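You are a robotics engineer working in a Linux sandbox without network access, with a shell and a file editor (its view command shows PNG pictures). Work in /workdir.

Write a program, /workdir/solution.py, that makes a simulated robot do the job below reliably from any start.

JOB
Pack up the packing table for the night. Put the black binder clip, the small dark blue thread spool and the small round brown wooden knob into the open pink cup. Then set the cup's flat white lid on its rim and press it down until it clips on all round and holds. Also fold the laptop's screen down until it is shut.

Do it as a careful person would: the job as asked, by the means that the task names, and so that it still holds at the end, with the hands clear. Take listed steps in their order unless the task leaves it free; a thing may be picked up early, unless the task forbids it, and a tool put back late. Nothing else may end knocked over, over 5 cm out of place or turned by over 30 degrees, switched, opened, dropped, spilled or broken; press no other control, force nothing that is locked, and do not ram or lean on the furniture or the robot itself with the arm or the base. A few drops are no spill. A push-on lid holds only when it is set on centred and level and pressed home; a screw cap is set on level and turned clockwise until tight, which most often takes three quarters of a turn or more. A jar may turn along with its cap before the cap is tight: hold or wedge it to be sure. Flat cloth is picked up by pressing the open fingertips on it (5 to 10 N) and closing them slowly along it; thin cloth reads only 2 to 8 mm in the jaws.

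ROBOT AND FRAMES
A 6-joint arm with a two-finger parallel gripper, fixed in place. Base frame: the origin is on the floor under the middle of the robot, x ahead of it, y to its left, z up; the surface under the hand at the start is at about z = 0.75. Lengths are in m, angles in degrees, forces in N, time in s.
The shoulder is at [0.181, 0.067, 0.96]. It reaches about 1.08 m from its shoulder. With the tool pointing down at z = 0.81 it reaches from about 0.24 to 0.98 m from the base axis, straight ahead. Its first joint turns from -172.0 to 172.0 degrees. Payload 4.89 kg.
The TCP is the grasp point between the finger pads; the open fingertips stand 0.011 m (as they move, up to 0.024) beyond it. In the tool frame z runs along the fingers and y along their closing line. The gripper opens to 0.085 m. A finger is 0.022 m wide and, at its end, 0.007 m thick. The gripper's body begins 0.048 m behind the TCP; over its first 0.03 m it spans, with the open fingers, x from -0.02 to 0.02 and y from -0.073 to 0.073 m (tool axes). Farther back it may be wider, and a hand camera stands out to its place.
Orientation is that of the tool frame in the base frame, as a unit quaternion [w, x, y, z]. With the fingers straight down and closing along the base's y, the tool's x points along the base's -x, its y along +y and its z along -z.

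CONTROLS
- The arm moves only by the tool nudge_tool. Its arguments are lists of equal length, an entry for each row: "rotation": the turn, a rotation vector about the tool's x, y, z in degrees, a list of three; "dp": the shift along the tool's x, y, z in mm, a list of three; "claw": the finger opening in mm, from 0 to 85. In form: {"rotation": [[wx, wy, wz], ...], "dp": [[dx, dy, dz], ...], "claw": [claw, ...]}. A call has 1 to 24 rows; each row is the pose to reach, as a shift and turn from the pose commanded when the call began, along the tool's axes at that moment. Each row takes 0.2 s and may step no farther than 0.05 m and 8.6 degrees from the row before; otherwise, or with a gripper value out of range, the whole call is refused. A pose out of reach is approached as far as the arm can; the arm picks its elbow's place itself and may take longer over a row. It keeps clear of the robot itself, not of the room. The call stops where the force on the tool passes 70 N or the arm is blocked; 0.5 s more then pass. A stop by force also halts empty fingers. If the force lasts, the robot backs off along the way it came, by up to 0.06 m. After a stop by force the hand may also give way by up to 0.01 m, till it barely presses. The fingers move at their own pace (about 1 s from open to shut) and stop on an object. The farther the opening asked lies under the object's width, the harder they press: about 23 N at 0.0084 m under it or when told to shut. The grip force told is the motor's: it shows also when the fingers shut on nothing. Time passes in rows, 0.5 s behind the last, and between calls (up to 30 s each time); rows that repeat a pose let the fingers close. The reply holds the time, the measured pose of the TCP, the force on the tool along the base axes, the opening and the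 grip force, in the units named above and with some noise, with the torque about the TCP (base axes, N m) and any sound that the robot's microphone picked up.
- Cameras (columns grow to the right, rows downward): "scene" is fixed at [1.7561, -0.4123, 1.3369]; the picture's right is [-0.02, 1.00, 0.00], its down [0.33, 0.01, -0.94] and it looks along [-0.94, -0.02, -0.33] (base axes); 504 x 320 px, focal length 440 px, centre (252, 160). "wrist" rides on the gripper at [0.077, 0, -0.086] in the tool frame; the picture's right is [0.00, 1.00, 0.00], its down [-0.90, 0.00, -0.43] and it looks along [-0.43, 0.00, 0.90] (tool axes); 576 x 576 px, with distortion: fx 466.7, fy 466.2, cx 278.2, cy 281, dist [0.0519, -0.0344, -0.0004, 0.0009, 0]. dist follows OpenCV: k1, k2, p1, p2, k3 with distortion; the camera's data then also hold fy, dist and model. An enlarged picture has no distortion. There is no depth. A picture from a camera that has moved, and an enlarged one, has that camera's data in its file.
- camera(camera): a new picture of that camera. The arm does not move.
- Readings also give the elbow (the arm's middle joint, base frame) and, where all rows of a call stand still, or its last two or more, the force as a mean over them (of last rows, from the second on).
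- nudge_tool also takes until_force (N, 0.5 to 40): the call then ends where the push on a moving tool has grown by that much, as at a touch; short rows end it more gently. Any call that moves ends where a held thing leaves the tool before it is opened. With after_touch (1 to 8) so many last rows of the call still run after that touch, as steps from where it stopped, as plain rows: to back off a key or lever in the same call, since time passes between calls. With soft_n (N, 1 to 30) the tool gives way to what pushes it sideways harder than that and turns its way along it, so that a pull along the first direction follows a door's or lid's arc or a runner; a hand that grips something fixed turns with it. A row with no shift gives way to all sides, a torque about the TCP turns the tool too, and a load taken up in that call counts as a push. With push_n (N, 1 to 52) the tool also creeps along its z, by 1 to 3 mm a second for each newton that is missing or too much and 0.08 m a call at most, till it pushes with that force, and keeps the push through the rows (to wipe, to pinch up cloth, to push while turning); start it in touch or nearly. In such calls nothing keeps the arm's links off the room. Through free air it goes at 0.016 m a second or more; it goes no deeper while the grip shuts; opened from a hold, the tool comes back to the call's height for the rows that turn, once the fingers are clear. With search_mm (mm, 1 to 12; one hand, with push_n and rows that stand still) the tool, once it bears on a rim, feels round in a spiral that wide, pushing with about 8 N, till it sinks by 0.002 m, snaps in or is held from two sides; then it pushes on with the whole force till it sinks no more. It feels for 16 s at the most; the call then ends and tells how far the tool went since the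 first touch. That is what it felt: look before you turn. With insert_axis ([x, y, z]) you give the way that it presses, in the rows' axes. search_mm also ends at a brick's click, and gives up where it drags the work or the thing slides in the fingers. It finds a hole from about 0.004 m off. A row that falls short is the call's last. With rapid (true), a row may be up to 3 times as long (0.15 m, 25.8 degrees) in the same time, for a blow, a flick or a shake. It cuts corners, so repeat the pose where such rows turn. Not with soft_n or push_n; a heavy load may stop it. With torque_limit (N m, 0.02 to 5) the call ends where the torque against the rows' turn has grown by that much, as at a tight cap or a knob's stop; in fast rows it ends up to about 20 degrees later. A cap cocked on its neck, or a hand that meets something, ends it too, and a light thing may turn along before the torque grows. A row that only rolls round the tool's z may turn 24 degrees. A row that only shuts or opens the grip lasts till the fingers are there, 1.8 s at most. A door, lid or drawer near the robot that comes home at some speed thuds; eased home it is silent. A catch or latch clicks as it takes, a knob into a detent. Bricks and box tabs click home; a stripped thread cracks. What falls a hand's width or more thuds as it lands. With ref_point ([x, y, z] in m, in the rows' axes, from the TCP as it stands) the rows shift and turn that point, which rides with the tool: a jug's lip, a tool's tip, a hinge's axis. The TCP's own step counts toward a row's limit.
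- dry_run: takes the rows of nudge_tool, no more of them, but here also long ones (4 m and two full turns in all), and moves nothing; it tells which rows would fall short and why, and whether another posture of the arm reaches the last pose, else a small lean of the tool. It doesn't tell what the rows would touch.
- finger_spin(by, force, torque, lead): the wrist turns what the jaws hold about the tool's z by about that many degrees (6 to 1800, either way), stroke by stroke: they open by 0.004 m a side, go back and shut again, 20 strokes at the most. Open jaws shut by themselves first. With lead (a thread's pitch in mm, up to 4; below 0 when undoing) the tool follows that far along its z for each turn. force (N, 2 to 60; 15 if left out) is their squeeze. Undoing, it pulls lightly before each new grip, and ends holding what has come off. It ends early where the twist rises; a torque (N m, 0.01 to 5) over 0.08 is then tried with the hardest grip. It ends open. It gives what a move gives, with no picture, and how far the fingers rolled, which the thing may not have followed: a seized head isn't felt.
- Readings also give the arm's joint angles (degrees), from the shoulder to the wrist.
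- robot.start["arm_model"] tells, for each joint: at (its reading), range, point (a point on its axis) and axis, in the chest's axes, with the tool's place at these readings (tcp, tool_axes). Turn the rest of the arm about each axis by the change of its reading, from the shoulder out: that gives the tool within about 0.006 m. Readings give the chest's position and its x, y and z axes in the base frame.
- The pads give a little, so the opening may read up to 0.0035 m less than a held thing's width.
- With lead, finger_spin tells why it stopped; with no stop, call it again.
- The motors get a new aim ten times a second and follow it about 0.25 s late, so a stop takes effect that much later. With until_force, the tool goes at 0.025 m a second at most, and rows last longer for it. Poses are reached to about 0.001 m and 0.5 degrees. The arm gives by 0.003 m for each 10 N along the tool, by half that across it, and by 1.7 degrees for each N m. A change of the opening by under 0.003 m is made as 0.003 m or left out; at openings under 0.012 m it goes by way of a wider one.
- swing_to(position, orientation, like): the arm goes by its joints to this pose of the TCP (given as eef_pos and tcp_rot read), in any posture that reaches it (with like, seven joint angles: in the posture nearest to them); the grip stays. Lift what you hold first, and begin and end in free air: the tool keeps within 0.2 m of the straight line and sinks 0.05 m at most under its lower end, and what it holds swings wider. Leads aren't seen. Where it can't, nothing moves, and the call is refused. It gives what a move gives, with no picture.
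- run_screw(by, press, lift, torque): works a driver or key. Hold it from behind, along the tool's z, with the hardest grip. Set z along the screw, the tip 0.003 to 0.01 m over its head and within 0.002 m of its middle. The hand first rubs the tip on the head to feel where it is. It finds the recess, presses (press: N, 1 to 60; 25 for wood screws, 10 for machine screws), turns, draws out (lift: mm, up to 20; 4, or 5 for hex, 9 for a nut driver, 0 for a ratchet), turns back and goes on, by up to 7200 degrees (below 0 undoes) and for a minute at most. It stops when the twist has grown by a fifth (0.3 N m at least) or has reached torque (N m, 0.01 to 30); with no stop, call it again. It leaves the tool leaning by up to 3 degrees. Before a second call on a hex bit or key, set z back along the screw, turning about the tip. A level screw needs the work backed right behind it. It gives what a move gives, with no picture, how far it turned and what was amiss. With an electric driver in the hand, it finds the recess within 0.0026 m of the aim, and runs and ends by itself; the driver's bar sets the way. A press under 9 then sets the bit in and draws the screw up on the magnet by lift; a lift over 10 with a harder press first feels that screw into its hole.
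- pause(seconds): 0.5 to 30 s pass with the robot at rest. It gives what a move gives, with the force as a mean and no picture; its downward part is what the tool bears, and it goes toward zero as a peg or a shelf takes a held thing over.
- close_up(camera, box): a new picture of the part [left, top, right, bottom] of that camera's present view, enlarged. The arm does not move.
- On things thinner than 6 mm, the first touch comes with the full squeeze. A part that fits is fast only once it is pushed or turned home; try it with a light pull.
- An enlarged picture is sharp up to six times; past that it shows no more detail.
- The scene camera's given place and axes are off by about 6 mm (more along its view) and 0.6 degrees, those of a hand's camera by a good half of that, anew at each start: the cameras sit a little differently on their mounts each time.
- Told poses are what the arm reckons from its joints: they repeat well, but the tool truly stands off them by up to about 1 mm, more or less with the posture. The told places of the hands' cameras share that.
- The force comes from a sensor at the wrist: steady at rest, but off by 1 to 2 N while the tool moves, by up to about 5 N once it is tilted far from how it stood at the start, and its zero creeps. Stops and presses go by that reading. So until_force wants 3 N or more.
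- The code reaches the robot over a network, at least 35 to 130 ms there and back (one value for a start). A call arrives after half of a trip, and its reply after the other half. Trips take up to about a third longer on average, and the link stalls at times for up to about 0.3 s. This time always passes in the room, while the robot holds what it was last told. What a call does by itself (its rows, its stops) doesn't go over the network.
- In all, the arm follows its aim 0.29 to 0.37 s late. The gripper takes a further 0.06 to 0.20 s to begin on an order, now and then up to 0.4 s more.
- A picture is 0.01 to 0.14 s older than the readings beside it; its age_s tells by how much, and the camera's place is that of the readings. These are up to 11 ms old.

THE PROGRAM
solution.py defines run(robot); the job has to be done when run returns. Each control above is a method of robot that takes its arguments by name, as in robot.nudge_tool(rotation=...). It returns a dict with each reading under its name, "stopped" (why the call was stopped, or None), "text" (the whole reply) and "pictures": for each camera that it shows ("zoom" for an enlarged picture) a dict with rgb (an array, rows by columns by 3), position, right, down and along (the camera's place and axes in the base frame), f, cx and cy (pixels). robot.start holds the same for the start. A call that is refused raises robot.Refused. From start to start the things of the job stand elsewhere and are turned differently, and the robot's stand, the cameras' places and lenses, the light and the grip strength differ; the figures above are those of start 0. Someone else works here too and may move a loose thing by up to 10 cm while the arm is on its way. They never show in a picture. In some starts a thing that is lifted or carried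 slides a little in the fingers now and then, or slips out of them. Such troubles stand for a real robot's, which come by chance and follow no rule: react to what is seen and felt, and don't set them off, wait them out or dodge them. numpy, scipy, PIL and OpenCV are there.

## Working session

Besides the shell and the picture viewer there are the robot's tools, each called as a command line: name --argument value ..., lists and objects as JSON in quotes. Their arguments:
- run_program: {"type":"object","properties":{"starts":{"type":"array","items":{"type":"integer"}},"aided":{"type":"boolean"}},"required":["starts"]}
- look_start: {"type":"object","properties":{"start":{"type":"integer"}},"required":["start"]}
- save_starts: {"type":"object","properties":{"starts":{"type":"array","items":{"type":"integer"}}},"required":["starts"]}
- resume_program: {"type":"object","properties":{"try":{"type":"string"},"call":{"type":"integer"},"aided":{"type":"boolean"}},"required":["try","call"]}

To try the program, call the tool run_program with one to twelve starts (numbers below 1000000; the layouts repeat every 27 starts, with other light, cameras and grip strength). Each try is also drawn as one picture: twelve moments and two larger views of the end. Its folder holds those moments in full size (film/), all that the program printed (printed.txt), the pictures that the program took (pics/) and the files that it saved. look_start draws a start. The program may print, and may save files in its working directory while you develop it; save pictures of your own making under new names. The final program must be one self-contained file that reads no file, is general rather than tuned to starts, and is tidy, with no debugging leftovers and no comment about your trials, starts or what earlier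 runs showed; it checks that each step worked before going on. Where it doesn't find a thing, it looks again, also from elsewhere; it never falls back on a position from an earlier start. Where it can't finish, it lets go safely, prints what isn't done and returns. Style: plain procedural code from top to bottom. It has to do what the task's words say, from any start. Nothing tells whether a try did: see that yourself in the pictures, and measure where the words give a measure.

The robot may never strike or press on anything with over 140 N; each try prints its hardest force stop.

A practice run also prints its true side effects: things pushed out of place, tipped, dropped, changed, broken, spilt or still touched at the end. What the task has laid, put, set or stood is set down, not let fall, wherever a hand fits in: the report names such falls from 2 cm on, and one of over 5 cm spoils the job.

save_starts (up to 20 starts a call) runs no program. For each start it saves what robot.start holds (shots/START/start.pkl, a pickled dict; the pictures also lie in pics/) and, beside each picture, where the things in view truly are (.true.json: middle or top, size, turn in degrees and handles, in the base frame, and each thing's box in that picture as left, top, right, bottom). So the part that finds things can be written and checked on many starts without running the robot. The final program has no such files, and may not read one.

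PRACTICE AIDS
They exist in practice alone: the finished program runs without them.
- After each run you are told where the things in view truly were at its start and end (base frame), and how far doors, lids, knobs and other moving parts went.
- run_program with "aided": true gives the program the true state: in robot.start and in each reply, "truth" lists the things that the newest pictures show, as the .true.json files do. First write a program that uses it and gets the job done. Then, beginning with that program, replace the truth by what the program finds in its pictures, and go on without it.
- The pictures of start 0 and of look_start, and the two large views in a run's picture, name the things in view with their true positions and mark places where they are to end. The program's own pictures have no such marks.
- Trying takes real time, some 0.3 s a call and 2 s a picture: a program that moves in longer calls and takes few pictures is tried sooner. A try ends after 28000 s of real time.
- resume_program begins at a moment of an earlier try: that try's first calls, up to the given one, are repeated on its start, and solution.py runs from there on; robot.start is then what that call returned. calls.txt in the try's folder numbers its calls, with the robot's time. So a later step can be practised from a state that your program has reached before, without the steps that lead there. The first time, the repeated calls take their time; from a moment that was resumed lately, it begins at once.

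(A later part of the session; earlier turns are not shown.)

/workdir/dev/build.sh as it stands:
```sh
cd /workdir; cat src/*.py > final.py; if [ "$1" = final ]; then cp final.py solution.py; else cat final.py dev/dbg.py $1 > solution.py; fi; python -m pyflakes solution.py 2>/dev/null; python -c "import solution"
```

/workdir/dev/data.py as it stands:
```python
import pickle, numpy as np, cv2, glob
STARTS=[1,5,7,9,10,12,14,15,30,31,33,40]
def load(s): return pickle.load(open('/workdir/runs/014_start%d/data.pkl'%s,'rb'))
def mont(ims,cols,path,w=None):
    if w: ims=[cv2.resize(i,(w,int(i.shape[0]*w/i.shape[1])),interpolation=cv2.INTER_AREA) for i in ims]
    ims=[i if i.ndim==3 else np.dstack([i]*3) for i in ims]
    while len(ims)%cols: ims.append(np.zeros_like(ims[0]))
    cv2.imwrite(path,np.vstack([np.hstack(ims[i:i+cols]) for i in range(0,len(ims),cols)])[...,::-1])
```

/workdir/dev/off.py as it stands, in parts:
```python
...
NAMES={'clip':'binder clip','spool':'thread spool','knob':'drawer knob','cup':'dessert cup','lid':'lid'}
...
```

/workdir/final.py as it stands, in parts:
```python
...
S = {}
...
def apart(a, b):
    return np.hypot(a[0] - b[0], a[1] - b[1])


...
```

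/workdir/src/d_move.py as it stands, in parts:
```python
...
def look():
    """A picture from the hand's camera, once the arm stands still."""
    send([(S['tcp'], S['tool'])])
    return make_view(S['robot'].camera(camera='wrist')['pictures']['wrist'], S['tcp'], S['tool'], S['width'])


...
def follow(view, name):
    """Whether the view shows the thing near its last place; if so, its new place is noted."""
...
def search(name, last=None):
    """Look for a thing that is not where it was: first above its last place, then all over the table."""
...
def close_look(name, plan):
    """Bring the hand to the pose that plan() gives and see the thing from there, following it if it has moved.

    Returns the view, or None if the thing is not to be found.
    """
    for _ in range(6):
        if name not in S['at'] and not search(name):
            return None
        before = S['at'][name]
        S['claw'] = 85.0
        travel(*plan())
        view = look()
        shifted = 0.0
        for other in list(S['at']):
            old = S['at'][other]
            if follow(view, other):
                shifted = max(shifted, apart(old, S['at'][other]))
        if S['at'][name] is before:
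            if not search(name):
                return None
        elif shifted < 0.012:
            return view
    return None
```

View /tmp/m.png

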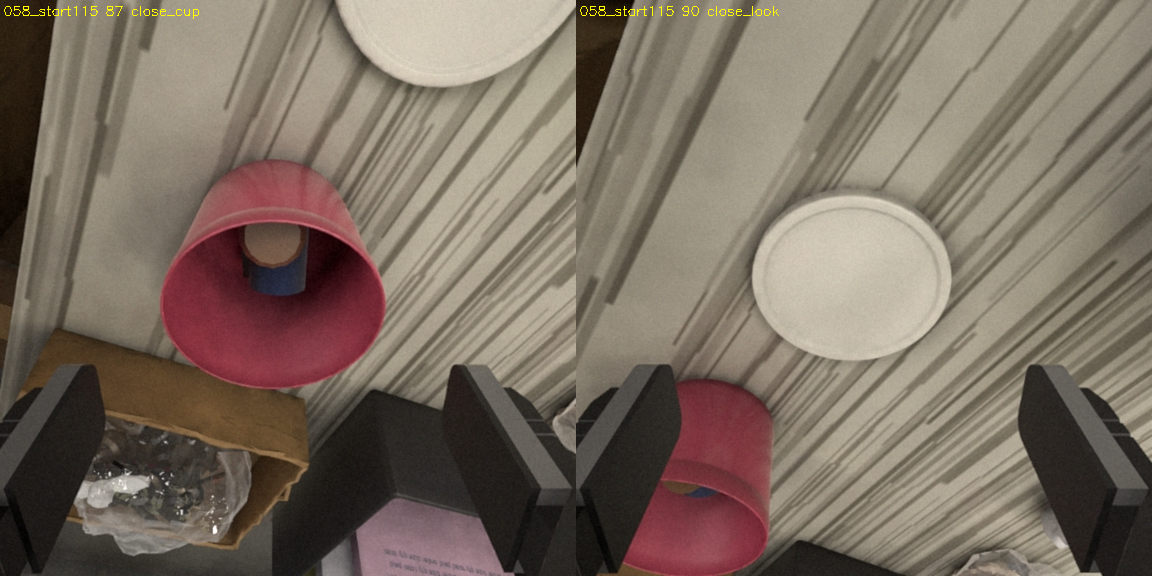

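```bash
cd /workdir && python - <<'E'
s=open('src/d_move.py').read()
old=s[s.index("        view = look()\n        shifted = 0.0"):]
new='''        view, still = look(), True
        for other, old in list(S['at'].items()):
            if follow(view, other) and apart(old, S['at'][other]) > 0.012:
                still = False
            elif other != name:
                # A glimpse from the side is less exact than what is known already.
                S['at'][other] = old
        if S['at'][name] is before:
            if not search(name):
                return None
        elif still:
            return view
    return None


'''
print(repr(old[-80:]))
s=s.replace(old,new)
open('src/d_move.py','w').write(s)
E
tail -32 src/d_move.py; sh dev/build.sh; cat dev/x_drop.py; cat dev/x_log.py
```

```text
'rn None\n        elif shifted < 0.012:\n            return view\n    return None\n\n\n'
        sightings += spot(look_from(*station), name)
        if any(sighting[0] > SURE[name] + 0.1 for sighting in sightings):
            break
    return believe(name, sightings)


def close_look(name, plan):
    """Bring the hand to the pose that plan() gives and see the thing from there, following it if it has moved.

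    Returns the view, or None if the thing is not to be found.
    """
    for _ in range(6):
        if name not in S['at'] and not search(name):
            return None
        before = S['at'][name]
        S['claw'] = 85.0
        travel(*plan())
        view, still = look(), True
        for other, old in list(S['at'].items()):
            if follow(view, other) and apart(old, S['at'][other]) > 0.012:
                still = False
            elif other != name:
                # A glimpse from the side is less exact than what is known already.
                S['at'][other] = old
        if S['at'][name] is before:
            if not search(name):
                return None
        elif still:
            return view
    return None


def _state():
    r=S['robot']._r.camera(camera='wrist'); _D['T'].update({t['name']:t for t in r['truth']})
    L=_D['T']['lid']; c=np.array(_D['T']['dessert cup']['centre']); d=np.array(L['centre'])-at_height(c,0.75)
    return '[r%.0f a%.0f z%.0f t%d cup%.0f]'%(1000*np.hypot(*d[:2]),bearing(d),1000*d[2],L['tilt'],1000*apart(c,_D['c0']))+('' if any(t['name']=='lid' for t in r['truth']) else '?')
def _raw(f):
    while f.__closure__ and any(callable(c.cell_contents) and getattr(c.cell_contents,'__name__','') not in ('<lambda>',) for c in f.__closure__):
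        f=[c.cell_contents for c in f.__closure__ if callable(c.cell_contents) and c.cell_contents.__name__!='<lambda>'][0]
    return f
pick_lid=_raw(pick_lid); nudge_lid=_raw(nudge_lid); press_lid=_raw(press_lid)
_wrap('pick_lid',lambda a,r: print('P' if r else 'p',end=''))
_wrap('nudge_lid',lambda a,r: print('n',end=''))
_wrap('turn_lid_over',lambda a,r: print(' turned',_state()))
_ffl=find_fallen_lid
def find_fallen_lid():
    print(' fell',_state()); _ffl()
_seat=seat_lid
def seat_lid():
    if not _D['drops']: return _seat()
    d=_D['drops'].pop()
    tool = plan_seat(); seat, ahead = seat_point(tool), ahead_of(tool)
    load = [(*point, 0.005) for point in held_lid((LID_R - 0.005) * circle(12) + 0.005 * UP)]
    del S['at']['lid']
    travel(seat - 0.12 * ahead + 0.006 * UP, tool, load)
    if holding_lid():
        move(seat - d * ahead + 0.006 * UP, tool, 0.015)
        S['claw']=85.0; move(S['tcp']-0.012*ahead,None,0.012); print(' drop %.0f'%(1000*d),end='')
    S['at']['lid'] = at_height(S['tcp'] + LID_AHEAD * ahead_of(S['tool']), TABLE_Z)
    let_go_of_lid()
def _run(robot):
    S.clear()
    S.update(robot=robot, claw=85.0, mount=np.zeros(8), at={}, fallen=set(), laptop=None, room=np.ones((1, 1)), handles_ahead=1,facet=LID_FACET/2)
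    note(robot.start)
    S['camera_place'] = S['tool'].T @ (np.array(robot.start['pictures']['wrist']['position']) - S['tcp'])
    survey(); _D['c0']=S['at']['cup']
    rng=np.random.default_rng(int(1e6*abs(S['mount'][0])))
    _D['drops']=[rng.uniform(0.015,0.05)]+list(rng.uniform(0.045,0.1,3))
    print('RESULT',close_cup(),_state())
_mv=move
def move(*a,**k):
    r=_mv(*a,**k)
    if _D.get('tag')=='lay_lid_flat':
        t=[t for t in S['robot']._r.camera(camera='wrist')['truth'] if t['name']=='lid']
        print('   ',r and r[:30],np.round(S['tcp'],3),S['width'],t and (t[0]['centre'],t[0]['tilt']))
    return r
def _run(robot):
    _restore(robot); S['fallen'].add('lid')
    find_fallen_lid()
```

run_program --starts '[117,118,119,120,121,122,123,135,136,137,138,139]' --aided true

```text
start 117: the program ran to its end; ended at 348 s after 214 calls; force stops 0; side effects: none; picture: runs/059_start117/film.png
truly, at the start (base frame, m): binder clip middle [0.386, -0.005, 0.758], turned -20.0 degrees; dessert cup middle [0.544, -0.718, 0.785], turned -111.0 degrees; thread spool middle [0.485, -0.126, 0.765], turned -94.0 degrees; drawer knob middle [0.31, -0.677, 0.762], turned 135.0 degrees; laptop lid middle [0.557, -0.387, 0.853], turned to 128.0 degrees (shut 0.0, open 135.0); tape packet middle [-0.04, -0.8, 0.947], turned 172.0 degrees; vest box middle [-0.04, -0.798, 0.897], turned -179.0 degrees; lid middle [0.42, -0.63, 0.755], turned 180.0 degrees
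truly, at the end (base frame, m): dessert cup middle [0.545, -0.718, 0.785], turned -111.0 degrees; laptop lid middle [0.73, -0.347, 0.768], turned to -0.0 degrees (shut 0.0, open 135.0); laptop middle [0.728, -0.347, 0.757], turned 103.0 degrees; swing tag middle [0.65, -0.09, 0.75], turned -85.0 degrees; tag punch middle [0.885, -0.02, 0.779], turned -90.0 degrees; swing tag middle [0.65, -0.028, 0.75], turned -91.0 degrees; paper cup middle [0.86, -0.68, 0.798], turned -180.0 degrees; swing tag middle [0.65, 0.034, 0.75], turned -92.0 degrees; crumpled tissue middle [0.672, -0.685, 0.77], turned -160.0 degrees
truly, parts that move: laptop lid turns from 0 (shut) to 135 (open) degrees: 128 at the start, -0 to 128 on the way, -0 at the end
found clip:16 spool:3 knob:2 cup:1 lid:5 True
  31 pick clip True [72, 0, 0] w 0.032
  ! 32 carry_to_cup stopped in row 22: the held thing left t  [0.3945, -0.4104, 0.8229] w 0.0
  36 search clip True [-51, 0, 0] w 0.0851
  43 pick clip True [18, 10, 0] w 0.032
  50 release_in_cup clip True [-56, 1, 0] w 0.0406
  61 pick spool True [-15, 0, 0] w 0.0262
  69 release_in_cup spool True [-56, 0, 0] w 0.0346
  80 pick knob True [-75, 0, 0] w 0.0272
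  87 release_in_cup knob True [-56, 0, 0] w 0.0355
lid None
  ! 106 pick_lid stopped in row 3: the held thing left th  [0.3936, -0.613, 0.7861] w 0.0771
  111 pick_lid False [-34, 8, 0] w 0.0771
  127 pick_lid False [-45, 8, 0] w 0.0771
  141 pick_lid False [-39, 8, 0] w 0.0771
  156 pick_lid True [-29, 8, 0] w 0.0848
lid [ 1.4 -0.5 63.5 -0.1  0.2]
  ! 180 press_lid  ['heard: snap'] [0.5455, -0.7182, 0.8455] w 0.0
  181 press_lid True [-56, 0, 0] w 0.0
lid [ 0.1 -0.1 62.6  0.1  0.2]
  207 swing_screen True [3, 7, -77] w 0.0851
The table is packed up.
t 348.4 cpu 23 calls 214 pics 29

start 118: the program ran to its end; ended at 274 s after 153 calls; force stops 0; side effects: none; picture: runs/059_start118/film.png
truly, at the start (base frame, m): binder clip middle [0.47, -0.113, 0.758], turned -150.0 degrees; dessert cup middle [0.585, -0.743, 0.785], turned -175.0 degrees; thread spool middle [0.532, -0.256, 0.765], turned -20.0 degrees; drawer knob middle [0.41, -0.725, 0.762], turned 57.0 degrees; laptop lid middle [0.607, -0.387, 0.853], turned to 128.0 degrees (shut 0.0, open 135.0); tape packet middle [0.01, -0.8, 0.947], turned 172.0 degrees; vest box middle [0.01, -0.798, 0.897], turned -179.0 degrees; bagged leads middle [0.075, -0.958, 1.05], turned 180.0 degrees; label box middle [0.035, -0.798, 0.81], turned 179.0 degrees
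truly, at the end (base frame, m): dessert cup middle [0.585, -0.744, 0.785], turned -174.0 degrees; laptop lid middle [0.784, -0.349, 0.768], turned to -0.0 degrees (shut 0.0, open 135.0); laptop middle [0.782, -0.349, 0.757], turned 102.0 degrees; tag punch lever middle [0.929, -0.02, 0.886], turned to -0.0 degrees (shut 0.0, open 48.0); swing tag middle [0.7, -0.09, 0.75], turned -85.0 degrees; tag punch middle [0.935, -0.02, 0.779], turned -90.0 degrees; swing tag middle [0.7, -0.028, 0.75], turned -91.0 degrees; paper cup middle [0.91, -0.68, 0.798], turned 180.0 degrees; swing tag middle [0.7, 0.034, 0.75], turned -92.0 degrees; crumpled tissue middle [0.722, -0.685, 0.77], turned -160.0 degrees
truly, parts that move: laptop lid turns from 0 (shut) to 135 (open) degrees: 128 at the start, -0 to 128 on the way, -0 at the end; tag punch lever turns from 0 (shut) to 48 (open) degrees: -0 at the start, -0 to -0 on the way, -0 at the end
found clip:13 spool:1 knob:1 cup:2 lid:2 True
  31 pick clip True [-60, 10, 0] w 0.032
  39 release_in_cup clip True [-55, 8, 0] w 0.0408
  50 pick spool True [-15, 40, 0] w 0.0269
  58 release_in_cup spool True [-55, 8, 0] w 0.0355
  69 pick knob True [-60, 0, 0] w 0.0264
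  76 release_in_cup knob True [-55, 8, 0] w 0.0347
lid None
  95 pick_lid True [-56, 8, 0] w 0.0851
lid [ 0.4 -0.3 65.3 -0.1  0.2]
  ! 119 press_lid  ['heard: snap'] [0.589, -0.7508, 0.8477] w 0.0
  120 press_lid True [-55, 6, 0] w 0.0
lid [-0.1  0.  64.2 -0.2  0.2]
  146 swing_screen True [2, 7, -77] w 0.0851
The table is packed up.
t 273.6 cpu 19 calls 153 pics 23

start 119: the program ran to its end; ended at 361 s after 205 calls; force stops 0; side effects: none; picture: runs/059_start119/film.png
truly, at the start (base frame, m): binder clip middle [0.423, -0.044, 0.758], turned -11.0 degrees; dessert cup middle [0.528, -0.682, 0.785], turned -178.0 degrees; thread spool middle [0.509, -0.111, 0.765], turned -80.0 degrees; drawer knob middle [0.313, -0.658, 0.762], turned 22.0 degrees; laptop lid middle [0.557, -0.387, 0.853], turned to 128.0 degrees (shut 0.0, open 135.0); snap press lever middle [0.801, 0.17, 1.1], turned to -0.0 degrees (shut 0.0, open 55.0); snap press ram middle [0.83, 0.17, 0.888], slid to -0.0 (shut 0.0, open 0.06); swing tag middle [0.65, 0.034, 0.75], turned -92.0 degrees; swing tag middle [0.65, -0.028, 0.75], turned -91.0 degrees; tag punch lever middle [0.879, -0.02, 0.886], turned to -0.0 degrees (shut 0.0, open 48.0); swing tag middle [0.65, -0.09, 0.75], turned -85.0 degrees; snap stud middle [0.663, 0.143, 0.755], turned 180.0 degrees; snap stud middle [0.697, 0.143, 0.755], turned 180.0 degrees; stud dish middle [0.68, 0.16, 0.756], turned 180.0 degrees; snap stud middle [0.663, 0.177, 0.755], turned 180.0 degrees; snap stud middle [0.697, 0.177, 0.755], turned 180.0 degrees
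truly, at the end (base frame, m): dessert cup middle [0.529, -0.683, 0.785], turned -178.0 degrees; laptop lid middle [0.733, -0.349, 0.768], turned to -0.0 degrees (shut 0.0, open 135.0); laptop middle [0.732, -0.349, 0.757], turned 102.0 degrees; tag punch lever middle [0.879, -0.02, 0.886], turned to -0.0 degrees (shut 0.0, open 48.0); swing tag middle [0.65, -0.09, 0.75], turned -85.0 degrees; tag punch middle [0.885, -0.02, 0.779], turned -90.0 degrees; swing tag middle [0.65, -0.028, 0.75], turned -91.0 degrees; paper cup middle [0.86, -0.68, 0.798], turned -180.0 degrees; swing tag middle [0.65, 0.034, 0.75], turned -92.0 degrees; crumpled tissue middle [0.672, -0.685, 0.77], turned -160.0 degrees
truly, parts that move: laptop lid turns from 0 (shut) to 135 (open) degrees: 128 at the start, -0 to 128 on the way, -0 at the end; snap press lever turns from 0 (shut) to 55 (open) degrees: -0 at the start, -0 to -0 on the way, -0 at the end; snap press ram slides from 0 (shut) to 60 (open) mm: -0 at the start, -0 to -0 on the way, -0 at the end; tag punch lever turns from 0 (shut) to 48 (open) degrees: -0 at the start, -0 to -0 on the way, -0 at the end
found clip:16 spool:3 knob:0 cup:1 lid:1 True
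  31 pick clip True [-99, 0, 0] w 0.032
  ! 32 carry_to_cup stopped in row 10: the held thing left t  [0.3512, -0.2312, 0.8143] w 0.0
  36 search clip True [-39, 0, 0] w 0.085
  43 pick clip True [-90, 0, -1] w 0.032
  51 release_in_cup clip True [-56, 0, 0] w 0.041
  62 pick spool True [-15, 0, 0] w 0.025
  ! 68 release_in_cup stopped in row 15: the force on the tool  [0.535, -0.6929, 0.8149] w 0.025
  71 release_in_cup spool True [-56, 0, 0] w 0.0331
  82 pick knob True [-75, 0, 0] w 0.0273
  ! 87 release_in_cup stopped in row 13: the force on the tool  [0.5207, -0.6714, 0.8241] w 0.0273
  90 release_in_cup knob True [-56, 0, 0] w 0.0355
lid None
  109 pick_lid True [-56, 8, 0] w 0.0842
  ! 110 seat_lid stopped in row 10: the held thing left t  [0.4113, -0.57, 0.819] w 0.0776
lid None
  145 pick_lid True [-46, 8, 0] w 0.0846
lid [ 1.  -1.1 64.   0.3 -0.1]
  ! 171 press_lid  ['heard: snap'] [0.5292, -0.6832, 0.8466] w 0.0
  172 press_lid True [-56, 0, 0] w 0.0
lid [-0.1 -0.3 62.9  0.4 -0. ]
  198 swing_screen True [2, 7, -77] w 0.085
The table is packed up.
t 360.9 cpu 32 calls 205 pics 31

start 120: the program ran to its end; ended at 313 s after 183 calls; force stops 0; side effects: none; picture: runs/059_start120/film.png
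truly, at the start (base frame, m): binder clip middle [0.411, -0.094, 0.758], turned 87.0 degrees; dessert cup middle [0.396, -0.89, 0.785], turned -148.0 degrees; thread spool middle [0.533, -0.146, 0.765], turned -115.0 degrees; drawer knob middle [0.276, -0.951, 0.762], turned -123.0 degrees; laptop lid middle [0.507, -0.487, 0.853], turned to 128.0 degrees (shut 0.0, open 135.0)
truly, at the end (base frame, m): dessert cup middle [0.396, -0.891, 0.785], turned -147.0 degrees; laptop lid middle [0.683, -0.448, 0.768], turned to -0.0 degrees (shut 0.0, open 135.0); laptop middle [0.681, -0.448, 0.757], turned 102.0 degrees; tag punch lever middle [0.829, -0.12, 0.886], turned to -0.0 degrees (shut 0.0, open 48.0); swing tag middle [0.6, -0.19, 0.75], turned -85.0 degrees; tag punch middle [0.835, -0.12, 0.779], turned -90.0 degrees; swing tag middle [0.6, -0.128, 0.75], turned -91.0 degrees; swing tag middle [0.6, -0.066, 0.75], turned -92.0 degrees; crumpled tissue middle [0.622, -0.785, 0.77], turned -160.0 degrees
truly, parts that move: laptop lid turns from 0 (shut) to 135 (open) degrees: 128 at the start, -0 to 128 on the way, -0 at the end; tag punch lever turns from 0 (shut) to 48 (open) degrees: -0 at the start, -0 to -0 on the way, -0 at the end
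found clip:17 spool:2 knob:1 cup:1 lid:0 True
  31 pick clip True [-3, 10, 0] w 0.032
  ! 32 carry_to_cup stopped in row 10: the held thing left t  [0.3511, -0.2542, 0.8237] w 0.0
  36 search clip True [-41, 0, 0] w 0.0851
  43 pick clip True [-15, 10, 0] w 0.032
  51 release_in_cup clip True [-69, 18, 0] w 0.0407
  63 pick spool True [-15, 0, 0] w 0.0265
  ! 65 carry_to_cup stopped in row 1: the held thing left th  [0.3599, -0.5335, 0.8323] w 0.0
  69 search spool True [-61, 0, 0] w 0.0851
  76 pick spool True [-45, 10, 0] w 0.0253
  83 release_in_cup spool True [-69, 18, 0] w 0.034
  94 pick knob True [-75, 20, 0] w 0.0271
  ! 99 release_in_cup stopped in row 14: the force on the tool  [0.3913, -0.8776, 0.8199] w 0.0271
  102 release_in_cup knob True [-69, 18, 0] w 0.0357
lid None
  121 pick_lid True [-79, 8, 0] w 0.0851
lid [ 0.9  0.2 65.1  0.1 -0.2]
  ! 149 press_lid  ['heard: snap'] [0.3985, -0.8948, 0.8483] w 0.0
  150 press_lid True [-69, 14, 0] w 0.0
lid [-0.2 -0.6 64.1  0.2 -0.2]
  176 swing_screen True [3, 7, -78] w 0.0851
The table is packed up.
t 312.8 cpu 23 calls 183 pics 27

start 121: the program ran to its end; ended at 470 s after 273 calls; force stops 0; side effects: none; picture: runs/059_start121/film.png
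truly, at the start (base frame, m): binder clip middle [0.52, -0.014, 0.758], turned -137.0 degrees; dessert cup middle [0.548, -0.83, 0.785], turned -63.0 degrees; thread spool middle [0.56, -0.178, 0.765], turned 123.0 degrees; drawer knob middle [0.392, -0.805, 0.762], turned 9.0 degrees; laptop lid middle [0.607, -0.437, 0.853], turned to 128.0 degrees (shut 0.0, open 135.0)
truly, at the end (base frame, m): dessert cup middle [0.554, -0.84, 0.785], turned -63.0 degrees; laptop lid middle [0.782, -0.397, 0.768], turned to -0.0 degrees (shut 0.0, open 135.0); laptop middle [0.781, -0.398, 0.757], turned 102.0 degrees; tag punch lever middle [0.929, -0.07, 0.886], turned to -0.0 degrees (shut 0.0, open 48.0); swing tag middle [0.7, -0.14, 0.75], turned -85.0 degrees; tag punch middle [0.935, -0.07, 0.779], turned -90.0 degrees; swing tag middle [0.7, -0.078, 0.75], turned -91.0 degrees; paper cup middle [0.91, -0.73, 0.798], turned -180.0 degrees; swing tag middle [0.7, -0.016, 0.75], turned -92.0 degrees; crumpled tissue middle [0.722, -0.735, 0.77], turned -160.0 degrees
truly, parts that move: laptop lid turns from 0 (shut) to 135 (open) degrees: 128 at the start, -0 to 128 on the way, -0 at the end; tag punch lever turns from 0 (shut) to 48 (open) degrees: -0 at the start, -0 to -0 on the way, -0 at the end
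found clip:13 spool:2 knob:2 cup:2 lid:2 True
  31 pick clip True [-48, 20, 0] w 0.032
  ! 33 carry_to_cup stopped in row 10: the held thing left t  [0.4963, -0.6278, 0.8263] w 0.0
  37 search clip True [-55, 0, 0] w 0.0852
  44 pick clip True [-60, 30, 0] w 0.0325
  ! 49 release_in_cup stopped in row 5: the force on the tool   [0.5491, -0.8295, 0.8528] w 0.0325
  ! 53 release_in_cup stopped in row 6: the force on the tool   [0.5528, -0.8372, 0.849] w 0.0325
  59 release_in_cup clip True [-60, 20, 0] w 0.0411
  70 pick spool True [-15, 0, 0] w 0.0269
  78 release_in_cup spool True [-60, 20, 0] w 0.0343
  89 pick knob True [-60, 0, 0] w 0.0269
  96 release_in_cup knob True [-59, 20, 0] w 0.0355
lid None
  115 pick_lid True [-56, 8, 0] w 0.084
  ! 116 seat_lid stopped in row 8: the held thing left th  [0.4693, -0.6948, 0.8263] w 0.0772
lid None
  156 pick_lid False [-14, 8, 0] w 0.0772
  168 pick_lid True [-3, 8, 0] w 0.0852
  176 put_down None [-60, 12, 0] w 0.0852
lid None
  212 pick_lid True [-60, 8, 0] w 0.0848
lid [ 0.1 -0.9 65.3 -0.2 -0.2]
  ! 239 press_lid  ['heard: snap'] [0.5548, -0.8425, 0.8491] w 0.0
  240 press_lid True [-60, 19, 0] w 0.0
lid [ 0.4 -0.  63.9 -0.3 -0.2]
  266 swing_screen True [3, 7, -77] w 0.0852
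The table is packed up.
t 470.3 cpu 45 calls 273 pics 39

start 122: the program ran to its end; ended at 280 s after 155 calls; force stops 0; side effects: none; picture: runs/059_start122/film.png
truly, at the start (base frame, m): binder clip middle [0.457, 0.053, 0.758], turned -124.0 degrees; dessert cup middle [0.457, -0.822, 0.785], turned 112.0 degrees; thread spool middle [0.314, -0.225, 0.765], turned -42.0 degrees; drawer knob middle [0.525, -0.678, 0.762], turned 87.0 degrees; laptop lid middle [0.557, -0.437, 0.853], turned to 128.0 degrees (shut 0.0, open 135.0)
truly, at the end (base frame, m): dessert cup middle [0.457, -0.823, 0.785], turned 113.0 degrees; laptop lid middle [0.734, -0.399, 0.768], turned to -0.0 degrees (shut 0.0, open 135.0); laptop middle [0.732, -0.399, 0.757], turned 102.0 degrees; tag punch lever middle [0.879, -0.07, 0.886], turned to -0.0 degrees (shut 0.0, open 48.0); swing tag middle [0.65, -0.14, 0.75], turned -85.0 degrees; tag punch middle [0.885, -0.07, 0.779], turned -90.0 degrees; swing tag middle [0.65, -0.078, 0.75], turned -91.0 degrees; paper cup middle [0.86, -0.73, 0.798], turned -180.0 degrees; swing tag middle [0.65, -0.016, 0.75], turned -92.0 degrees; crumpled tissue middle [0.672, -0.735, 0.77], turned -160.0 degrees
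truly, parts that move: laptop lid turns from 0 (shut) to 135 (open) degrees: 128 at the start, -0 to 128 on the way, -0 at the end; snap press lever turns from 0 (shut) to 55 (open) degrees: -0 at the start, -0 to -0 on the way, -0 at the end; snap press ram slides from 0 (shut) to 60 (open) mm: -0 at the start, -0 to -0 on the way, -0 at the end; badge die tray slides from 0 (shut) to 80 (open) mm: 0 at the start, 0 to 0 on the way, 0 at the end; tag punch lever turns from 0 (shut) to 48 (open) degrees: -0 at the start, -0 to -0 on the way, -0 at the end
found clip:15 spool:2 knob:1 cup:1 lid:1 True
  32 pick clip True [-36, 10, 0] w 0.032
  41 release_in_cup clip True [-64, 10, 0] w 0.04
  52 pick spool True [-45, 0, 0] w 0.0268
  60 release_in_cup spool True [-64, 10, 0] w 0.0347
  71 pick knob True [15, 10, 0] w 0.0268
  78 release_in_cup knob True [-64, 10, 0] w 0.0356
lid None
  97 pick_lid True [-57, 8, 0] w 0.0848
lid [ 0.8 -1.2 65.1  0.  -0.2]
  ! 121 press_lid  ['heard: snap'] [0.462, -0.8309, 0.8477] w 0.0
  122 press_lid True [-64, 6, 0] w 0.0
lid [-0.1  0.  63.9  0.  -0.2]
  148 swing_screen True [2, 7, -77] w 0.0851
The table is packed up.
t 279.6 cpu 18 calls 155 pics 23

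start 123: the program ran to its end; ended at 384 s after 230 calls; force stops 0; side effects: none; picture: runs/059_start123/film.png
truly, at the start (base frame, m): binder clip middle [0.387, 0.045, 0.758], turned -145.0 degrees; dessert cup middle [0.435, -0.757, 0.785], turned -81.0 degrees; thread spool middle [0.509, -0.037, 0.765], turned 164.0 degrees; drawer knob middle [0.255, -0.796, 0.762], turned 0.0 degrees; laptop lid middle [0.507, -0.387, 0.853], turned to 128.0 degrees (shut 0.0, open 135.0)
truly, at the end (base frame, m): dessert cup middle [0.436, -0.759, 0.785], turned -79.0 degrees; laptop lid middle [0.682, -0.349, 0.768], turned to -0.0 degrees (shut 0.0, open 135.0); laptop middle [0.68, -0.349, 0.757], turned 102.0 degrees; tag punch lever middle [0.829, -0.02, 0.886], turned to -0.0 degrees (shut 0.0, open 48.0); swing tag middle [0.6, -0.09, 0.75], turned -85.0 degrees; tag punch middle [0.835, -0.02, 0.779], turned -90.0 degrees; swing tag middle [0.6, -0.028, 0.75], turned -91.0 degrees; paper cup middle [0.81, -0.68, 0.798], turned -180.0 degrees; swing tag middle [0.6, 0.034, 0.75], turned -92.0 degrees; crumpled tissue middle [0.622, -0.685, 0.77], turned -160.0 degrees
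truly, parts that move: laptop lid turns from 0 (shut) to 135 (open) degrees: 128 at the start, -0 to 128 on the way, -0 at the end; tag punch lever turns from 0 (shut) to 48 (open) degrees: -0 at the start, -0 to -0 on the way, -0 at the end
found clip:16 spool:1 knob:2 cup:2 lid:2 True
  31 pick clip True [-54, 0, 0] w 0.032
  39 release_in_cup clip True [-64, 0, 0] w 0.0407
  51 pick spool True [0, 0, 0] w 0.0255
  59 release_in_cup spool True [-64, 0, 0] w 0.0336
  70 pick knob True [-75, 0, 0] w 0.0269
  77 release_in_cup knob True [-64, 0, 0] w 0.0352
lid None
  96 pick_lid True [-56, 8, 0] w 0.0828
  ! 97 seat_lid stopped in row 1: the held thing left th  [0.3511, -0.604, 0.7861] w 0.0773
lid None
  133 pick_lid True [-56, 8, 0] w 0.0851
  ! 134 seat_lid stopped in row 6: the held thing left th  [0.3643, -0.6174, 0.8034] w 0.0752
lid None
  170 pick_lid True [4, 8, 0] w 0.0851
lid [ 0.6 -2.6 63.5 -0.2 -0.3]
  ! 196 press_lid  ['heard: snap'] [0.4327, -0.7601, 0.8465] w 0.0
  197 press_lid True [-64, 0, 0] w 0.0
lid [ 0.2 -0.2 62.5 -0.1 -0.3]
  223 swing_screen True [2, 7, -77] w 0.0851
The table is packed up.
t 384.2 cpu 42 calls 230 pics 35

start 135: the program ran to its end; ended at 316 s after 181 calls; force stops 0; side effects: none; picture: runs/059_start135/film.png
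truly, at the start (base frame, m): binder clip middle [0.376, -0.229, 0.758], turned -110.0 degrees; dessert cup middle [0.513, -0.846, 0.785], turned 92.0 degrees; thread spool middle [0.485, -0.159, 0.765], turned 65.0 degrees; drawer knob middle [0.52, -0.728, 0.762], turned 84.0 degrees; laptop lid middle [0.557, -0.437, 0.853], turned to 128.0 degrees (shut 0.0, open 135.0)
truly, at the end (base frame, m): dessert cup middle [0.517, -0.841, 0.785], turned 91.0 degrees; laptop lid middle [0.734, -0.398, 0.768], turned to -0.0 degrees (shut 0.0, open 135.0); laptop middle [0.732, -0.399, 0.757], turned 102.0 degrees; tag punch lever middle [0.879, -0.07, 0.886], turned to -0.0 degrees (shut 0.0, open 48.0); swing tag middle [0.65, -0.14, 0.75], turned -85.0 degrees; tag punch middle [0.885, -0.07, 0.779], turned -90.0 degrees; swing tag middle [0.65, -0.078, 0.75], turned -91.0 degrees; paper cup middle [0.86, -0.73, 0.798], turned -180.0 degrees; swing tag middle [0.65, -0.016, 0.75], turned -92.0 degrees; crumpled tissue middle [0.672, -0.735, 0.77], turned -160.0 degrees
truly, parts that move: laptop lid turns from 0 (shut) to 135 (open) degrees: 128 at the start, -0 to 128 on the way, -0 at the end; snap press lever turns from 0 (shut) to 55 (open) degrees: -0 at the start, -0 to -0 on the way, -0 at the end; tag punch lever turns from 0 (shut) to 48 (open) degrees: -0 at the start, -0 to -0 on the way, -0 at the end; snap press ram slides from 0 (shut) to 60 (open) mm: -0 at the start, -0 to -0 on the way, -0 at the end
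found clip:13 spool:2 knob:1 cup:1 lid:1 True
  31 pick clip True [-21, 10, 0] w 0.032
  39 release_in_cup clip True [-62, 20, 0] w 0.04
  51 pick spool False [-15, 0, 0] w 0.058
  61 pick spool True [-30, 0, 0] w 0.0268
  69 release_in_cup spool True [-61, 20, 0] w 0.0348
  80 pick knob True [-60, 0, 0] w 0.0268
  87 release_in_cup knob True [-61, 18, 0] w 0.036
lid None
  106 pick_lid True [-56, 8, 0] w 0.0844
  ! 108 seat_lid stopped in row 8: the held thing left th  [0.4889, -0.7996, 0.841] w 0.0776
lid [-10.2  22.3  67.3  -8.9  -4.1]
  123 nudge_lid None [-62, 4, 0] w 0.0852
lid [ 0.8 -2.5 68.8  4.  -0.8]
  133 nudge_lid None [-91, 30, 0] w 0.0852
lid [ 0.4  8.7 65.8  0.  -0.1]
  ! 147 press_lid  ['heard: snap'] [0.5187, -0.844, 0.8485] w 0.0
  148 press_lid True [-61, 16, 0] w 0.0
lid [-0.1 -0.4 64.3  0.  -0.1]
  174 swing_screen True [2, 7, -77] w 0.0848
The table is packed up.
t 316.2 cpu 22 calls 181 pics 26

start 136: the program ran to its end; ended at 353 s after 207 calls; force stops 0; side effects: none; picture: runs/059_start136/film.png
truly, at the start (base frame, m): binder clip middle [0.504, -0.077, 0.758], turned -174.0 degrees; dessert cup middle [0.532, -0.802, 0.785], turned 97.0 degrees; thread spool middle [0.476, -0.469, 0.765], turned -106.0 degrees; drawer knob middle [0.324, -0.892, 0.762], turned 29.0 degrees; laptop lid middle [0.557, -0.487, 0.853], turned to 128.0 degrees (shut 0.0, open 135.0); swing tag middle [0.65, -0.19, 0.75], turned -85.0 degrees; swing tag middle [0.65, -0.128, 0.75], turned -91.0 degrees
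truly, at the end (base frame, m): dessert cup middle [0.536, -0.805, 0.785], turned 97.0 degrees; laptop lid middle [0.736, -0.447, 0.768], turned to -0.0 degrees (shut 0.0, open 135.0); laptop middle [0.734, -0.448, 0.757], turned 102.0 degrees; tag punch lever middle [0.879, -0.12, 0.886], turned to -0.0 degrees (shut 0.0, open 48.0); swing tag middle [0.65, -0.19, 0.75], turned -85.0 degrees; tag punch middle [0.885, -0.12, 0.779], turned -90.0 degrees; swing tag middle [0.65, -0.128, 0.75], turned -91.0 degrees; paper cup middle [0.86, -0.78, 0.798], turned 180.0 degrees; swing tag middle [0.65, -0.066, 0.75], turned -92.0 degrees; crumpled tissue middle [0.672, -0.785, 0.77], turned -160.0 degrees
truly, parts that move: laptop lid turns from 0 (shut) to 135 (open) degrees: 128 at the start, -0 to 128 on the way, -0 at the end; snap press lever turns from 0 (shut) to 55 (open) degrees: -0 at the start, -0 to -0 on the way, -0 at the end; snap press ram slides from 0 (shut) to 60 (open) mm: -0 at the start, -0 to -0 on the way, -0 at the end; tag punch lever turns from 0 (shut) to 48 (open) degrees: -0 at the start, -0 to -0 on the way, -0 at the end; badge die tray slides from 0 (shut) to 80 (open) mm: 0 at the start, 0 to 0 on the way, 0 at the end
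found clip:13 spool:6 knob:5 cup:4 lid:4 True
  31 pick clip True [-84, 10, 0] w 0.0319
  ! 33 carry_to_cup stopped in row 4: the held thing left th  [0.4052, -0.5804, 0.8205] w 0.0
  37 search clip True [-59, 0, 0] w 0.0853
  44 pick clip True [-63, 10, 0] w 0.0319
  ! 49 release_in_cup stopped in row 4: the force on the tool   [0.5357, -0.8028, 0.8546] w 0.0319
  ! 53 release_in_cup stopped in row 6: the force on the tool   [0.5397, -0.8095, 0.8518] w 0.0319
  59 release_in_cup clip True [-59, 14, 0] w 0.0397
  70 pick spool True [-15, 30, 0] w 0.0269
  77 release_in_cup spool True [-59, 14, 0] w 0.0349
  88 pick knob True [-75, 10, 0] w 0.0273
  95 release_in_cup knob True [-59, 14, 0] w 0.0353
lid None
  114 pick_lid True [-34, 8, 0] w 0.0848
  ! 115 seat_lid stopped in row 8: the held thing left th  [0.4154, -0.7034, 0.8404] w 0.0777
lid None
  151 pick_lid True [-62, 8, 0] w 0.0844
lid [ 2.3 -0.5 65.7 -0.2  0. ]
  ! 173 press_lid  ['heard: snap'] [0.5414, -0.8077, 0.848] w 0.0
  174 press_lid True [-59, 12, 0] w 0.0
lid [ 0.  -0.3 64.7 -0.2 -0.1]
  200 swing_screen True [3, 7, -77] w 0.0853
The table is packed up.
t 352.6 cpu 31 calls 207 pics 31

start 137: the program ran to its end; ended at 286 s after 163 calls; force stops 0; side effects: none; picture: runs/059_start137/film.png
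truly, at the start (base frame, m): binder clip middle [0.416, -0.094, 0.758], turned 0.0 degrees; dessert cup middle [0.475, -0.823, 0.785], turned 38.0 degrees; thread spool middle [0.355, -0.22, 0.765], turned -24.0 degrees; drawer knob middle [0.378, -0.859, 0.762], turned 25.0 degrees; laptop lid middle [0.557, -0.437, 0.853], turned to 128.0 degrees (shut 0.0, open 135.0)
truly, at the end (base frame, m): dessert cup middle [0.475, -0.824, 0.785], turned 38.0 degrees; laptop lid middle [0.735, -0.398, 0.768], turned to -0.0 degrees (shut 0.0, open 135.0); laptop middle [0.733, -0.398, 0.757], turned 102.0 degrees; tag punch lever middle [0.879, -0.07, 0.886], turned to -0.0 degrees (shut 0.0, open 48.0); swing tag middle [0.65, -0.14, 0.75], turned -85.0 degrees; tag punch middle [0.885, -0.07, 0.779], turned -90.0 degrees; swing tag middle [0.65, -0.078, 0.75], turned -91.0 degrees; paper cup middle [0.86, -0.73, 0.798], turned -180.0 degrees; swing tag middle [0.65, -0.016, 0.75], turned -92.0 degrees; crumpled tissue middle [0.672, -0.735, 0.77], turned -160.0 degrees
truly, parts that move: laptop lid turns from 0 (shut) to 135 (open) degrees: 128 at the start, -0 to 128 on the way, -0 at the end; snap press lever turns from 0 (shut) to 55 (open) degrees: -0 at the start, -0 to -0 on the way, -0 at the end; tag punch lever turns from 0 (shut) to 48 (open) degrees: -0 at the start, -0 to -0 on the way, -0 at the end; snap press ram slides from 0 (shut) to 60 (open) mm: -0 at the start, -0 to -0 on the way, -0 at the end
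found clip:18 spool:1 knob:1 cup:0 lid:0 True
  31 pick clip True [-90, 10, 0] w 0.0321
  39 release_in_cup clip True [-63, 12, 0] w 0.0408
  50 pick spool True [-30, 0, 0] w 0.0267
  ! 56 release_in_cup stopped in row 15: the force on the tool  [0.4789, -0.8309, 0.8085] w 0.0267
  59 release_in_cup spool True [-63, 12, 0] w 0.0348
  70 pick knob True [-30, 10, 0] w 0.0267
  ! 75 release_in_cup stopped in row 12: the force on the tool  [0.4686, -0.8105, 0.8247] w 0.0267
  81 release_in_cup knob True [-63, 12, 0] w 0.0351
lid None
  100 pick_lid True [-56, 8, 0] w 0.0843
lid [ 0.3 -1.2 64.5 -0.3 -0.2]
  ! 126 press_lid  ['heard: snap'] [0.4789, -0.8319, 0.8481] w 0.0
  127 press_lid True [-63, 8, 0] w 0.0
lid [-0.2  0.3 63.4 -0.2 -0.2]
  156 swing_screen True [3, 7, -77] w 0.0852
The table is packed up.
t 285.9 cpu 20 calls 163 pics 24

start 138: the program ran to its end; ended at 332 s after 205 calls; force stops 0; side effects: none; picture: runs/059_start138/film.png
truly, at the start (base frame, m): binder clip middle [0.334, -0.012, 0.758], turned 109.0 degrees; dessert cup middle [0.554, -0.788, 0.785], turned 178.0 degrees; thread spool middle [0.451, -0.464, 0.765], turned -95.0 degrees; drawer knob middle [0.407, -0.875, 0.762], turned 166.0 degrees; laptop lid middle [0.557, -0.437, 0.853], turned to 128.0 degrees (shut 0.0, open 135.0); snap press lever middle [0.801, 0.12, 1.1], turned to -0.0 degrees (shut 0.0, open 55.0); snap press ram middle [0.83, 0.12, 0.888], slid to -0.0 (shut 0.0, open 0.06); swing tag middle [0.65, -0.016, 0.75], turned -92.0 degrees; badge press lever middle [0.801, 0.3, 1.1], turned to -0.0 degrees (shut 0.0, open 55.0); swing tag middle [0.65, -0.078, 0.75], turned -91.0 degrees; snap stud middle [0.663, 0.093, 0.755], turned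 180.0 degrees; tag punch lever middle [0.879, -0.07, 0.886], turned to -0.0 degrees (shut 0.0, open 48.0); swing tag middle [0.65, -0.14, 0.75], turned -85.0 degrees; snap stud middle [0.697, 0.093, 0.755], turned 180.0 degrees; snap stud middle [0.663, 0.127, 0.755], turned 180.0 degrees; stud dish middle [0.68, 0.11, 0.756], turned 180.0 degrees
truly, at the end (base frame, m): dessert cup middle [0.556, -0.789, 0.785], turned -180.0 degrees; laptop lid middle [0.733, -0.398, 0.768], turned to -0.0 degrees (shut 0.0, open 135.0); laptop middle [0.731, -0.399, 0.757], turned 102.0 degrees; tag punch lever middle [0.879, -0.07, 0.886], turned to -0.0 degrees (shut 0.0, open 48.0); swing tag middle [0.65, -0.14, 0.75], turned -85.0 degrees; tag punch middle [0.885, -0.07, 0.779], turned -90.0 degrees; swing tag middle [0.65, -0.078, 0.75], turned -91.0 degrees; paper cup middle [0.86, -0.73, 0.798], turned -180.0 degrees; swing tag middle [0.65, -0.016, 0.75], turned -92.0 degrees; crumpled tissue middle [0.672, -0.735, 0.77], turned -160.0 degrees
truly, parts that move: laptop lid turns from 0 (shut) to 135 (open) degrees: 128 at the start, -0 to 128 on the way, -0 at the end; snap press lever turns from 0 (shut) to 55 (open) degrees: -0 at the start, -0 to -0 on the way, -0 at the end; snap press ram slides from 0 (shut) to 60 (open) mm: -0 at the start, -0 to -0 on the way, -0 at the end; badge press lever turns from 0 (shut) to 55 (open) degrees: -0 at the start, -0 to -0 on the way, -0 at the end; tag punch lever turns from 0 (shut) to 48 (open) degrees: -0 at the start, -0 to -0 on the way, -0 at the end
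found clip:16 spool:2 knob:1 cup:1 lid:1 True
  31 pick clip True [18, 0, 0] w 0.032
  39 release_in_cup clip True [-58, 14, 0] w 0.0408
  50 pick spool True [-31, 20, 0] w 0.0252
  57 release_in_cup spool True [-58, 14, 0] w 0.0332
  68 pick knob True [-75, 10, 0] w 0.0276
  ! 73 release_in_cup stopped in row 13: the force on the tool  [0.5477, -0.7765, 0.8233] w 0.0276
  76 release_in_cup knob True [-58, 14, 0] w 0.0356
lid None
  ! 95 pick_lid stopped in row 3: the held thing left th  [0.4029, -0.6536, 0.7851] w 0.0768
  100 pick_lid False [-57, 9, 0] w 0.0768
  116 pick_lid False [-45, 8, 0] w 0.0768
  132 pick_lid False [-39, 8, 0] w 0.0772
  144 pick_lid True [-50, 8, 0] w 0.0853
lid [ 0.9 -0.8 65.8 -0.2  0.4]
  ! 171 press_lid  ['heard: snap'] [0.5606, -0.7951, 0.8478] w 0.0
  172 press_lid True [-58, 10, 0] w 0.0
lid [-0.1 -0.1 64.8 -0.2  0.4]
  198 swing_screen True [2, 7, -77] w 0.0853
The table is packed up.
t 331.5 cpu 19 calls 205 pics 26

start 139: the program ran to its end; ended at 335 s after 198 calls; force stops 0; side effects: none; picture: runs/059_start139/film.png
truly, at the start (base frame, m): binder clip middle [0.484, -0.171, 0.758], turned 46.0 degrees; dessert cup middle [0.557, -0.838, 0.785], turned 92.0 degrees; thread spool middle [0.367, -0.462, 0.765], turned -61.0 degrees; drawer knob middle [0.538, -0.715, 0.762], turned -150.0 degrees; laptop lid middle [0.557, -0.487, 0.853], turned to 128.0 degrees (shut 0.0, open 135.0)
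truly, at the end (base frame, m): dessert cup middle [0.558, -0.839, 0.785], turned 92.0 degrees; laptop lid middle [0.735, -0.447, 0.768], turned to -0.0 degrees (shut 0.0, open 135.0); laptop middle [0.733, -0.448, 0.757], turned 102.0 degrees; tag punch lever middle [0.879, -0.12, 0.886], turned to -0.0 degrees (shut 0.0, open 48.0); swing tag middle [0.65, -0.19, 0.75], turned -85.0 degrees; tag punch middle [0.885, -0.12, 0.779], turned -90.0 degrees; swing tag middle [0.65, -0.128, 0.75], turned -91.0 degrees; paper cup middle [0.86, -0.78, 0.798], turned -180.0 degrees; swing tag middle [0.65, -0.066, 0.75], turned -92.0 degrees; crumpled tissue middle [0.672, -0.785, 0.77], turned -160.0 degrees
truly, parts that move: laptop lid turns from 0 (shut) to 135 (open) degrees: 128 at the start, -0 to 128 on the way, -0 at the end; snap press lever turns from 0 (shut) to 55 (open) degrees: -0 at the start, -0 to -0 on the way, -0 at the end; tag punch lever turns from 0 (shut) to 48 (open) degrees: -0 at the start, -0 to -0 on the way, -0 at the end; snap press ram slides from 0 (shut) to 60 (open) mm: -0 at the start, -0 to -0 on the way, -0 at the end
found clip:16 spool:2 knob:1 cup:1 lid:2 True
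  31 pick clip True [-45, 20, 0] w 0.032
  39 release_in_cup clip True [-44, 24, 0] w 0.04
  50 pick spool True [-60, 0, 0] w 0.0268
  57 release_in_cup spool True [-44, 24, 0] w 0.0348
  69 pick knob False [60, 10, -1] w 0.058
  87 search knob True [-15, -8, 0] w 0.0852
  102 search knob True [-15, -8, 0] w 0.0852
  109 pick knob True [-15, 40, 0] w 0.0272
  ! 114 release_in_cup stopped in row 13: the force on the tool  [0.5485, -0.8265, 0.8232] w 0.0272
  ! 118 release_in_cup stopped in row 14: the force on the tool  [0.5608, -0.8405, 0.8175] w 0.0272
  121 release_in_cup knob True [-44, 24, 0] w 0.0356
lid None
  140 pick_lid True [-56, 8, 0] w 0.0852
lid [ 1.5 -0.2 65.3 -0.2  0.3]
  ! 164 press_lid  ['heard: snap'] [0.5599, -0.8391, 0.8488] w 0.0
  165 press_lid True [-59, 20, 0] w 0.0
lid [-0.6 -0.1 64.1 -0.1  0.3]
  191 swing_screen True [3, 7, -78] w 0.0852
The table is packed up.
t 335.2 cpu 23 calls 198 pics 35
```

```bash
cd /workdir/dev && cat > /tmp/a.py <<'E'
import sys; sys.path.insert(0,'/workdir/dev')
from off import *
for run,lo,hi,name in [('059_start121',25,50,'binder clip'),('059_start136',25,50,'binder clip'),('058_start109',25,50,'binder clip'),('059_start139',55,110,'drawer knob'),('059_start121',100,200,'dessert cup')]:
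    d=pickle.load(open('/workdir/runs/%s/data.pkl'%run,'rb'))
    print(run)
    for x in d:
        if lo<=x['n']<=hi:
            t=[t for t in x['truth'] if t['name']==name]
            k={v:k for k,v in NAMES.items()}[name]
            print('  ',x['n'],x['tag'],t and (t[0]['centre'],t[0].get('yaw'),t[0].get('tilt')),np.round(x['at'].get(k,np.zeros(3)),3).tolist())
E
python /tmp/a.py
```

```text
059_start121
   27 close_look ([0.52, -0.014, 0.758], -137.0, 0) [0.512, -0.004, 0.75]
   37 search ([0.51, -0.618, 0.758], -145.0, 0) [0.0, 0.0, 0.0]
   40 close_look ([0.51, -0.618, 0.758], -145.0, 0) [0.502, -0.605, 0.75]
   47 carry_to_cup ([0.558, -0.843, 0.858], -147.0, 9) [0.0, 0.0, 0.0]
059_start136
   27 close_look ([0.504, -0.077, 0.758], -174.0, 0) [0.506, -0.064, 0.75]
   37 search ([0.406, -0.55, 0.758], -157.0, 0) [0.0, 0.0, 0.0]
   40 close_look ([0.406, -0.55, 0.758], -157.0, 0) [0.404, -0.538, 0.75]
   47 carry_to_cup ([0.544, -0.816, 0.854], -149.0, 2) [0.0, 0.0, 0.0]
058_start109
   27 close_look ([0.504, -0.077, 0.758], -174.0, 0) [0.502, -0.06, 0.75]
   35 close_look ([0.523, -0.174, 0.758], -178.0, 0) [0.504, -0.063, 0.75]
   38 close_look ([0.523, -0.174, 0.758], -178.0, 0) [0.522, -0.16, 0.75]
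   46 carry_to_cup ([0.541, -0.816, 0.86], -150.0, 5) [0.0, 0.0, 0.0]
059_start139
   61 close_look ([0.538, -0.715, 0.762], -150.0, 0) [0.539, -0.714, 0.75]
   64 close_look ([0.538, -0.715, 0.762], -150.0, 0) [0.539, -0.714, 0.75]
   72 close_look ([0.546, -0.638, 0.762], -146.0, 0) [0.539, -0.713, 0.75]
   75 close_look ([0.546, -0.638, 0.762], -146.0, 0) [0.547, -0.636, 0.75]
   78 search ([0.546, -0.638, 0.762], -146.0, 0) [0.0, 0.0, 0.0]
   81 search ([0.546, -0.638, 0.762], -146.0, 0) [0.0, 0.0, 0.0]
   84 search ([0.546, -0.638, 0.762], -146.0, 0) [0.0, 0.0, 0.0]
   87 search ([0.546, -0.638, 0.762], -146.0, 0) [0.0, 0.0, 0.0]
   90 close_look ([0.546, -0.638, 0.762], -146.0, 0) [0.547, -0.637, 0.75]
   93 search ([0.546, -0.638, 0.762], -146.0, 0) [0.0, 0.0, 0.0]
   96 search ([0.546, -0.638, 0.762], -146.0, 0) [0.0, 0.0, 0.0]
   99 search ([0.546, -0.638, 0.762], -146.0, 0) [0.0, 0.0, 0.0]
   102 search ([0.546, -0.638, 0.762], -146.0, 0) [0.0, 0.0, 0.0]
   105 close_look ([0.546, -0.638, 0.762], -146.0, 0) [0.547, -0.637, 0.75]
059_start121
   100 close_look ([0.548, -0.83, 0.785], -64.0, 0) [0.549, -0.83, 0.75]
   103 close_cup ([0.548, -0.83, 0.785], -64.0, 0) [0.548, -0.829, 0.75]
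   106 close_look ([0.548, -0.83, 0.785], -64.0, 0) [0.549, -0.83, 0.75]
   124 close_cup ([0.548, -0.83, 0.785], -64.0, 0) [0.549, -0.83, 0.75]
   127 close_cup ([0.548, -0.83, 0.785], -64.0, 0) [0.549, -0.83, 0.75]
   130 close_cup ([0.548, -0.83, 0.785], -64.0, 0) [0.549, -0.83, 0.75]
   133 close_look ([0.548, -0.83, 0.785], -64.0, 0) [0.549, -0.83, 0.75]
   136 close_look ([0.548, -0.83, 0.785], -64.0, 0) [0.549, -0.83, 0.75]
   143 close_look ([0.548, -0.83, 0.785], -64.0, 0) [0.549, -0.83, 0.75]
   159 close_look ([0.552, -0.836, 0.785], -65.0, 0) [0.549, -0.83, 0.75]
   172 seat_lid ([0.553, -0.839, 0.785], -65.0, 0) [0.549, -0.83, 0.75]
   184 close_cup ([0.553, -0.839, 0.785], -65.0, 0) [0.549, -0.83, 0.75]
   187 close_cup ([0.553, -0.839, 0.785], -65.0, 0) [0.549, -0.83, 0.75]
   190 close_cup ([0.553, -0.839, 0.785], -65.0, 0) [0.549, -0.83, 0.75]
   193 close_look ([0.553, -0.839, 0.785], -65.0, 0) [0.549, -0.83, 0.75]
   196 close_look ([0.553, -0.839, 0.785], -65.0, 0) [0.554, -0.839, 0.75]
```

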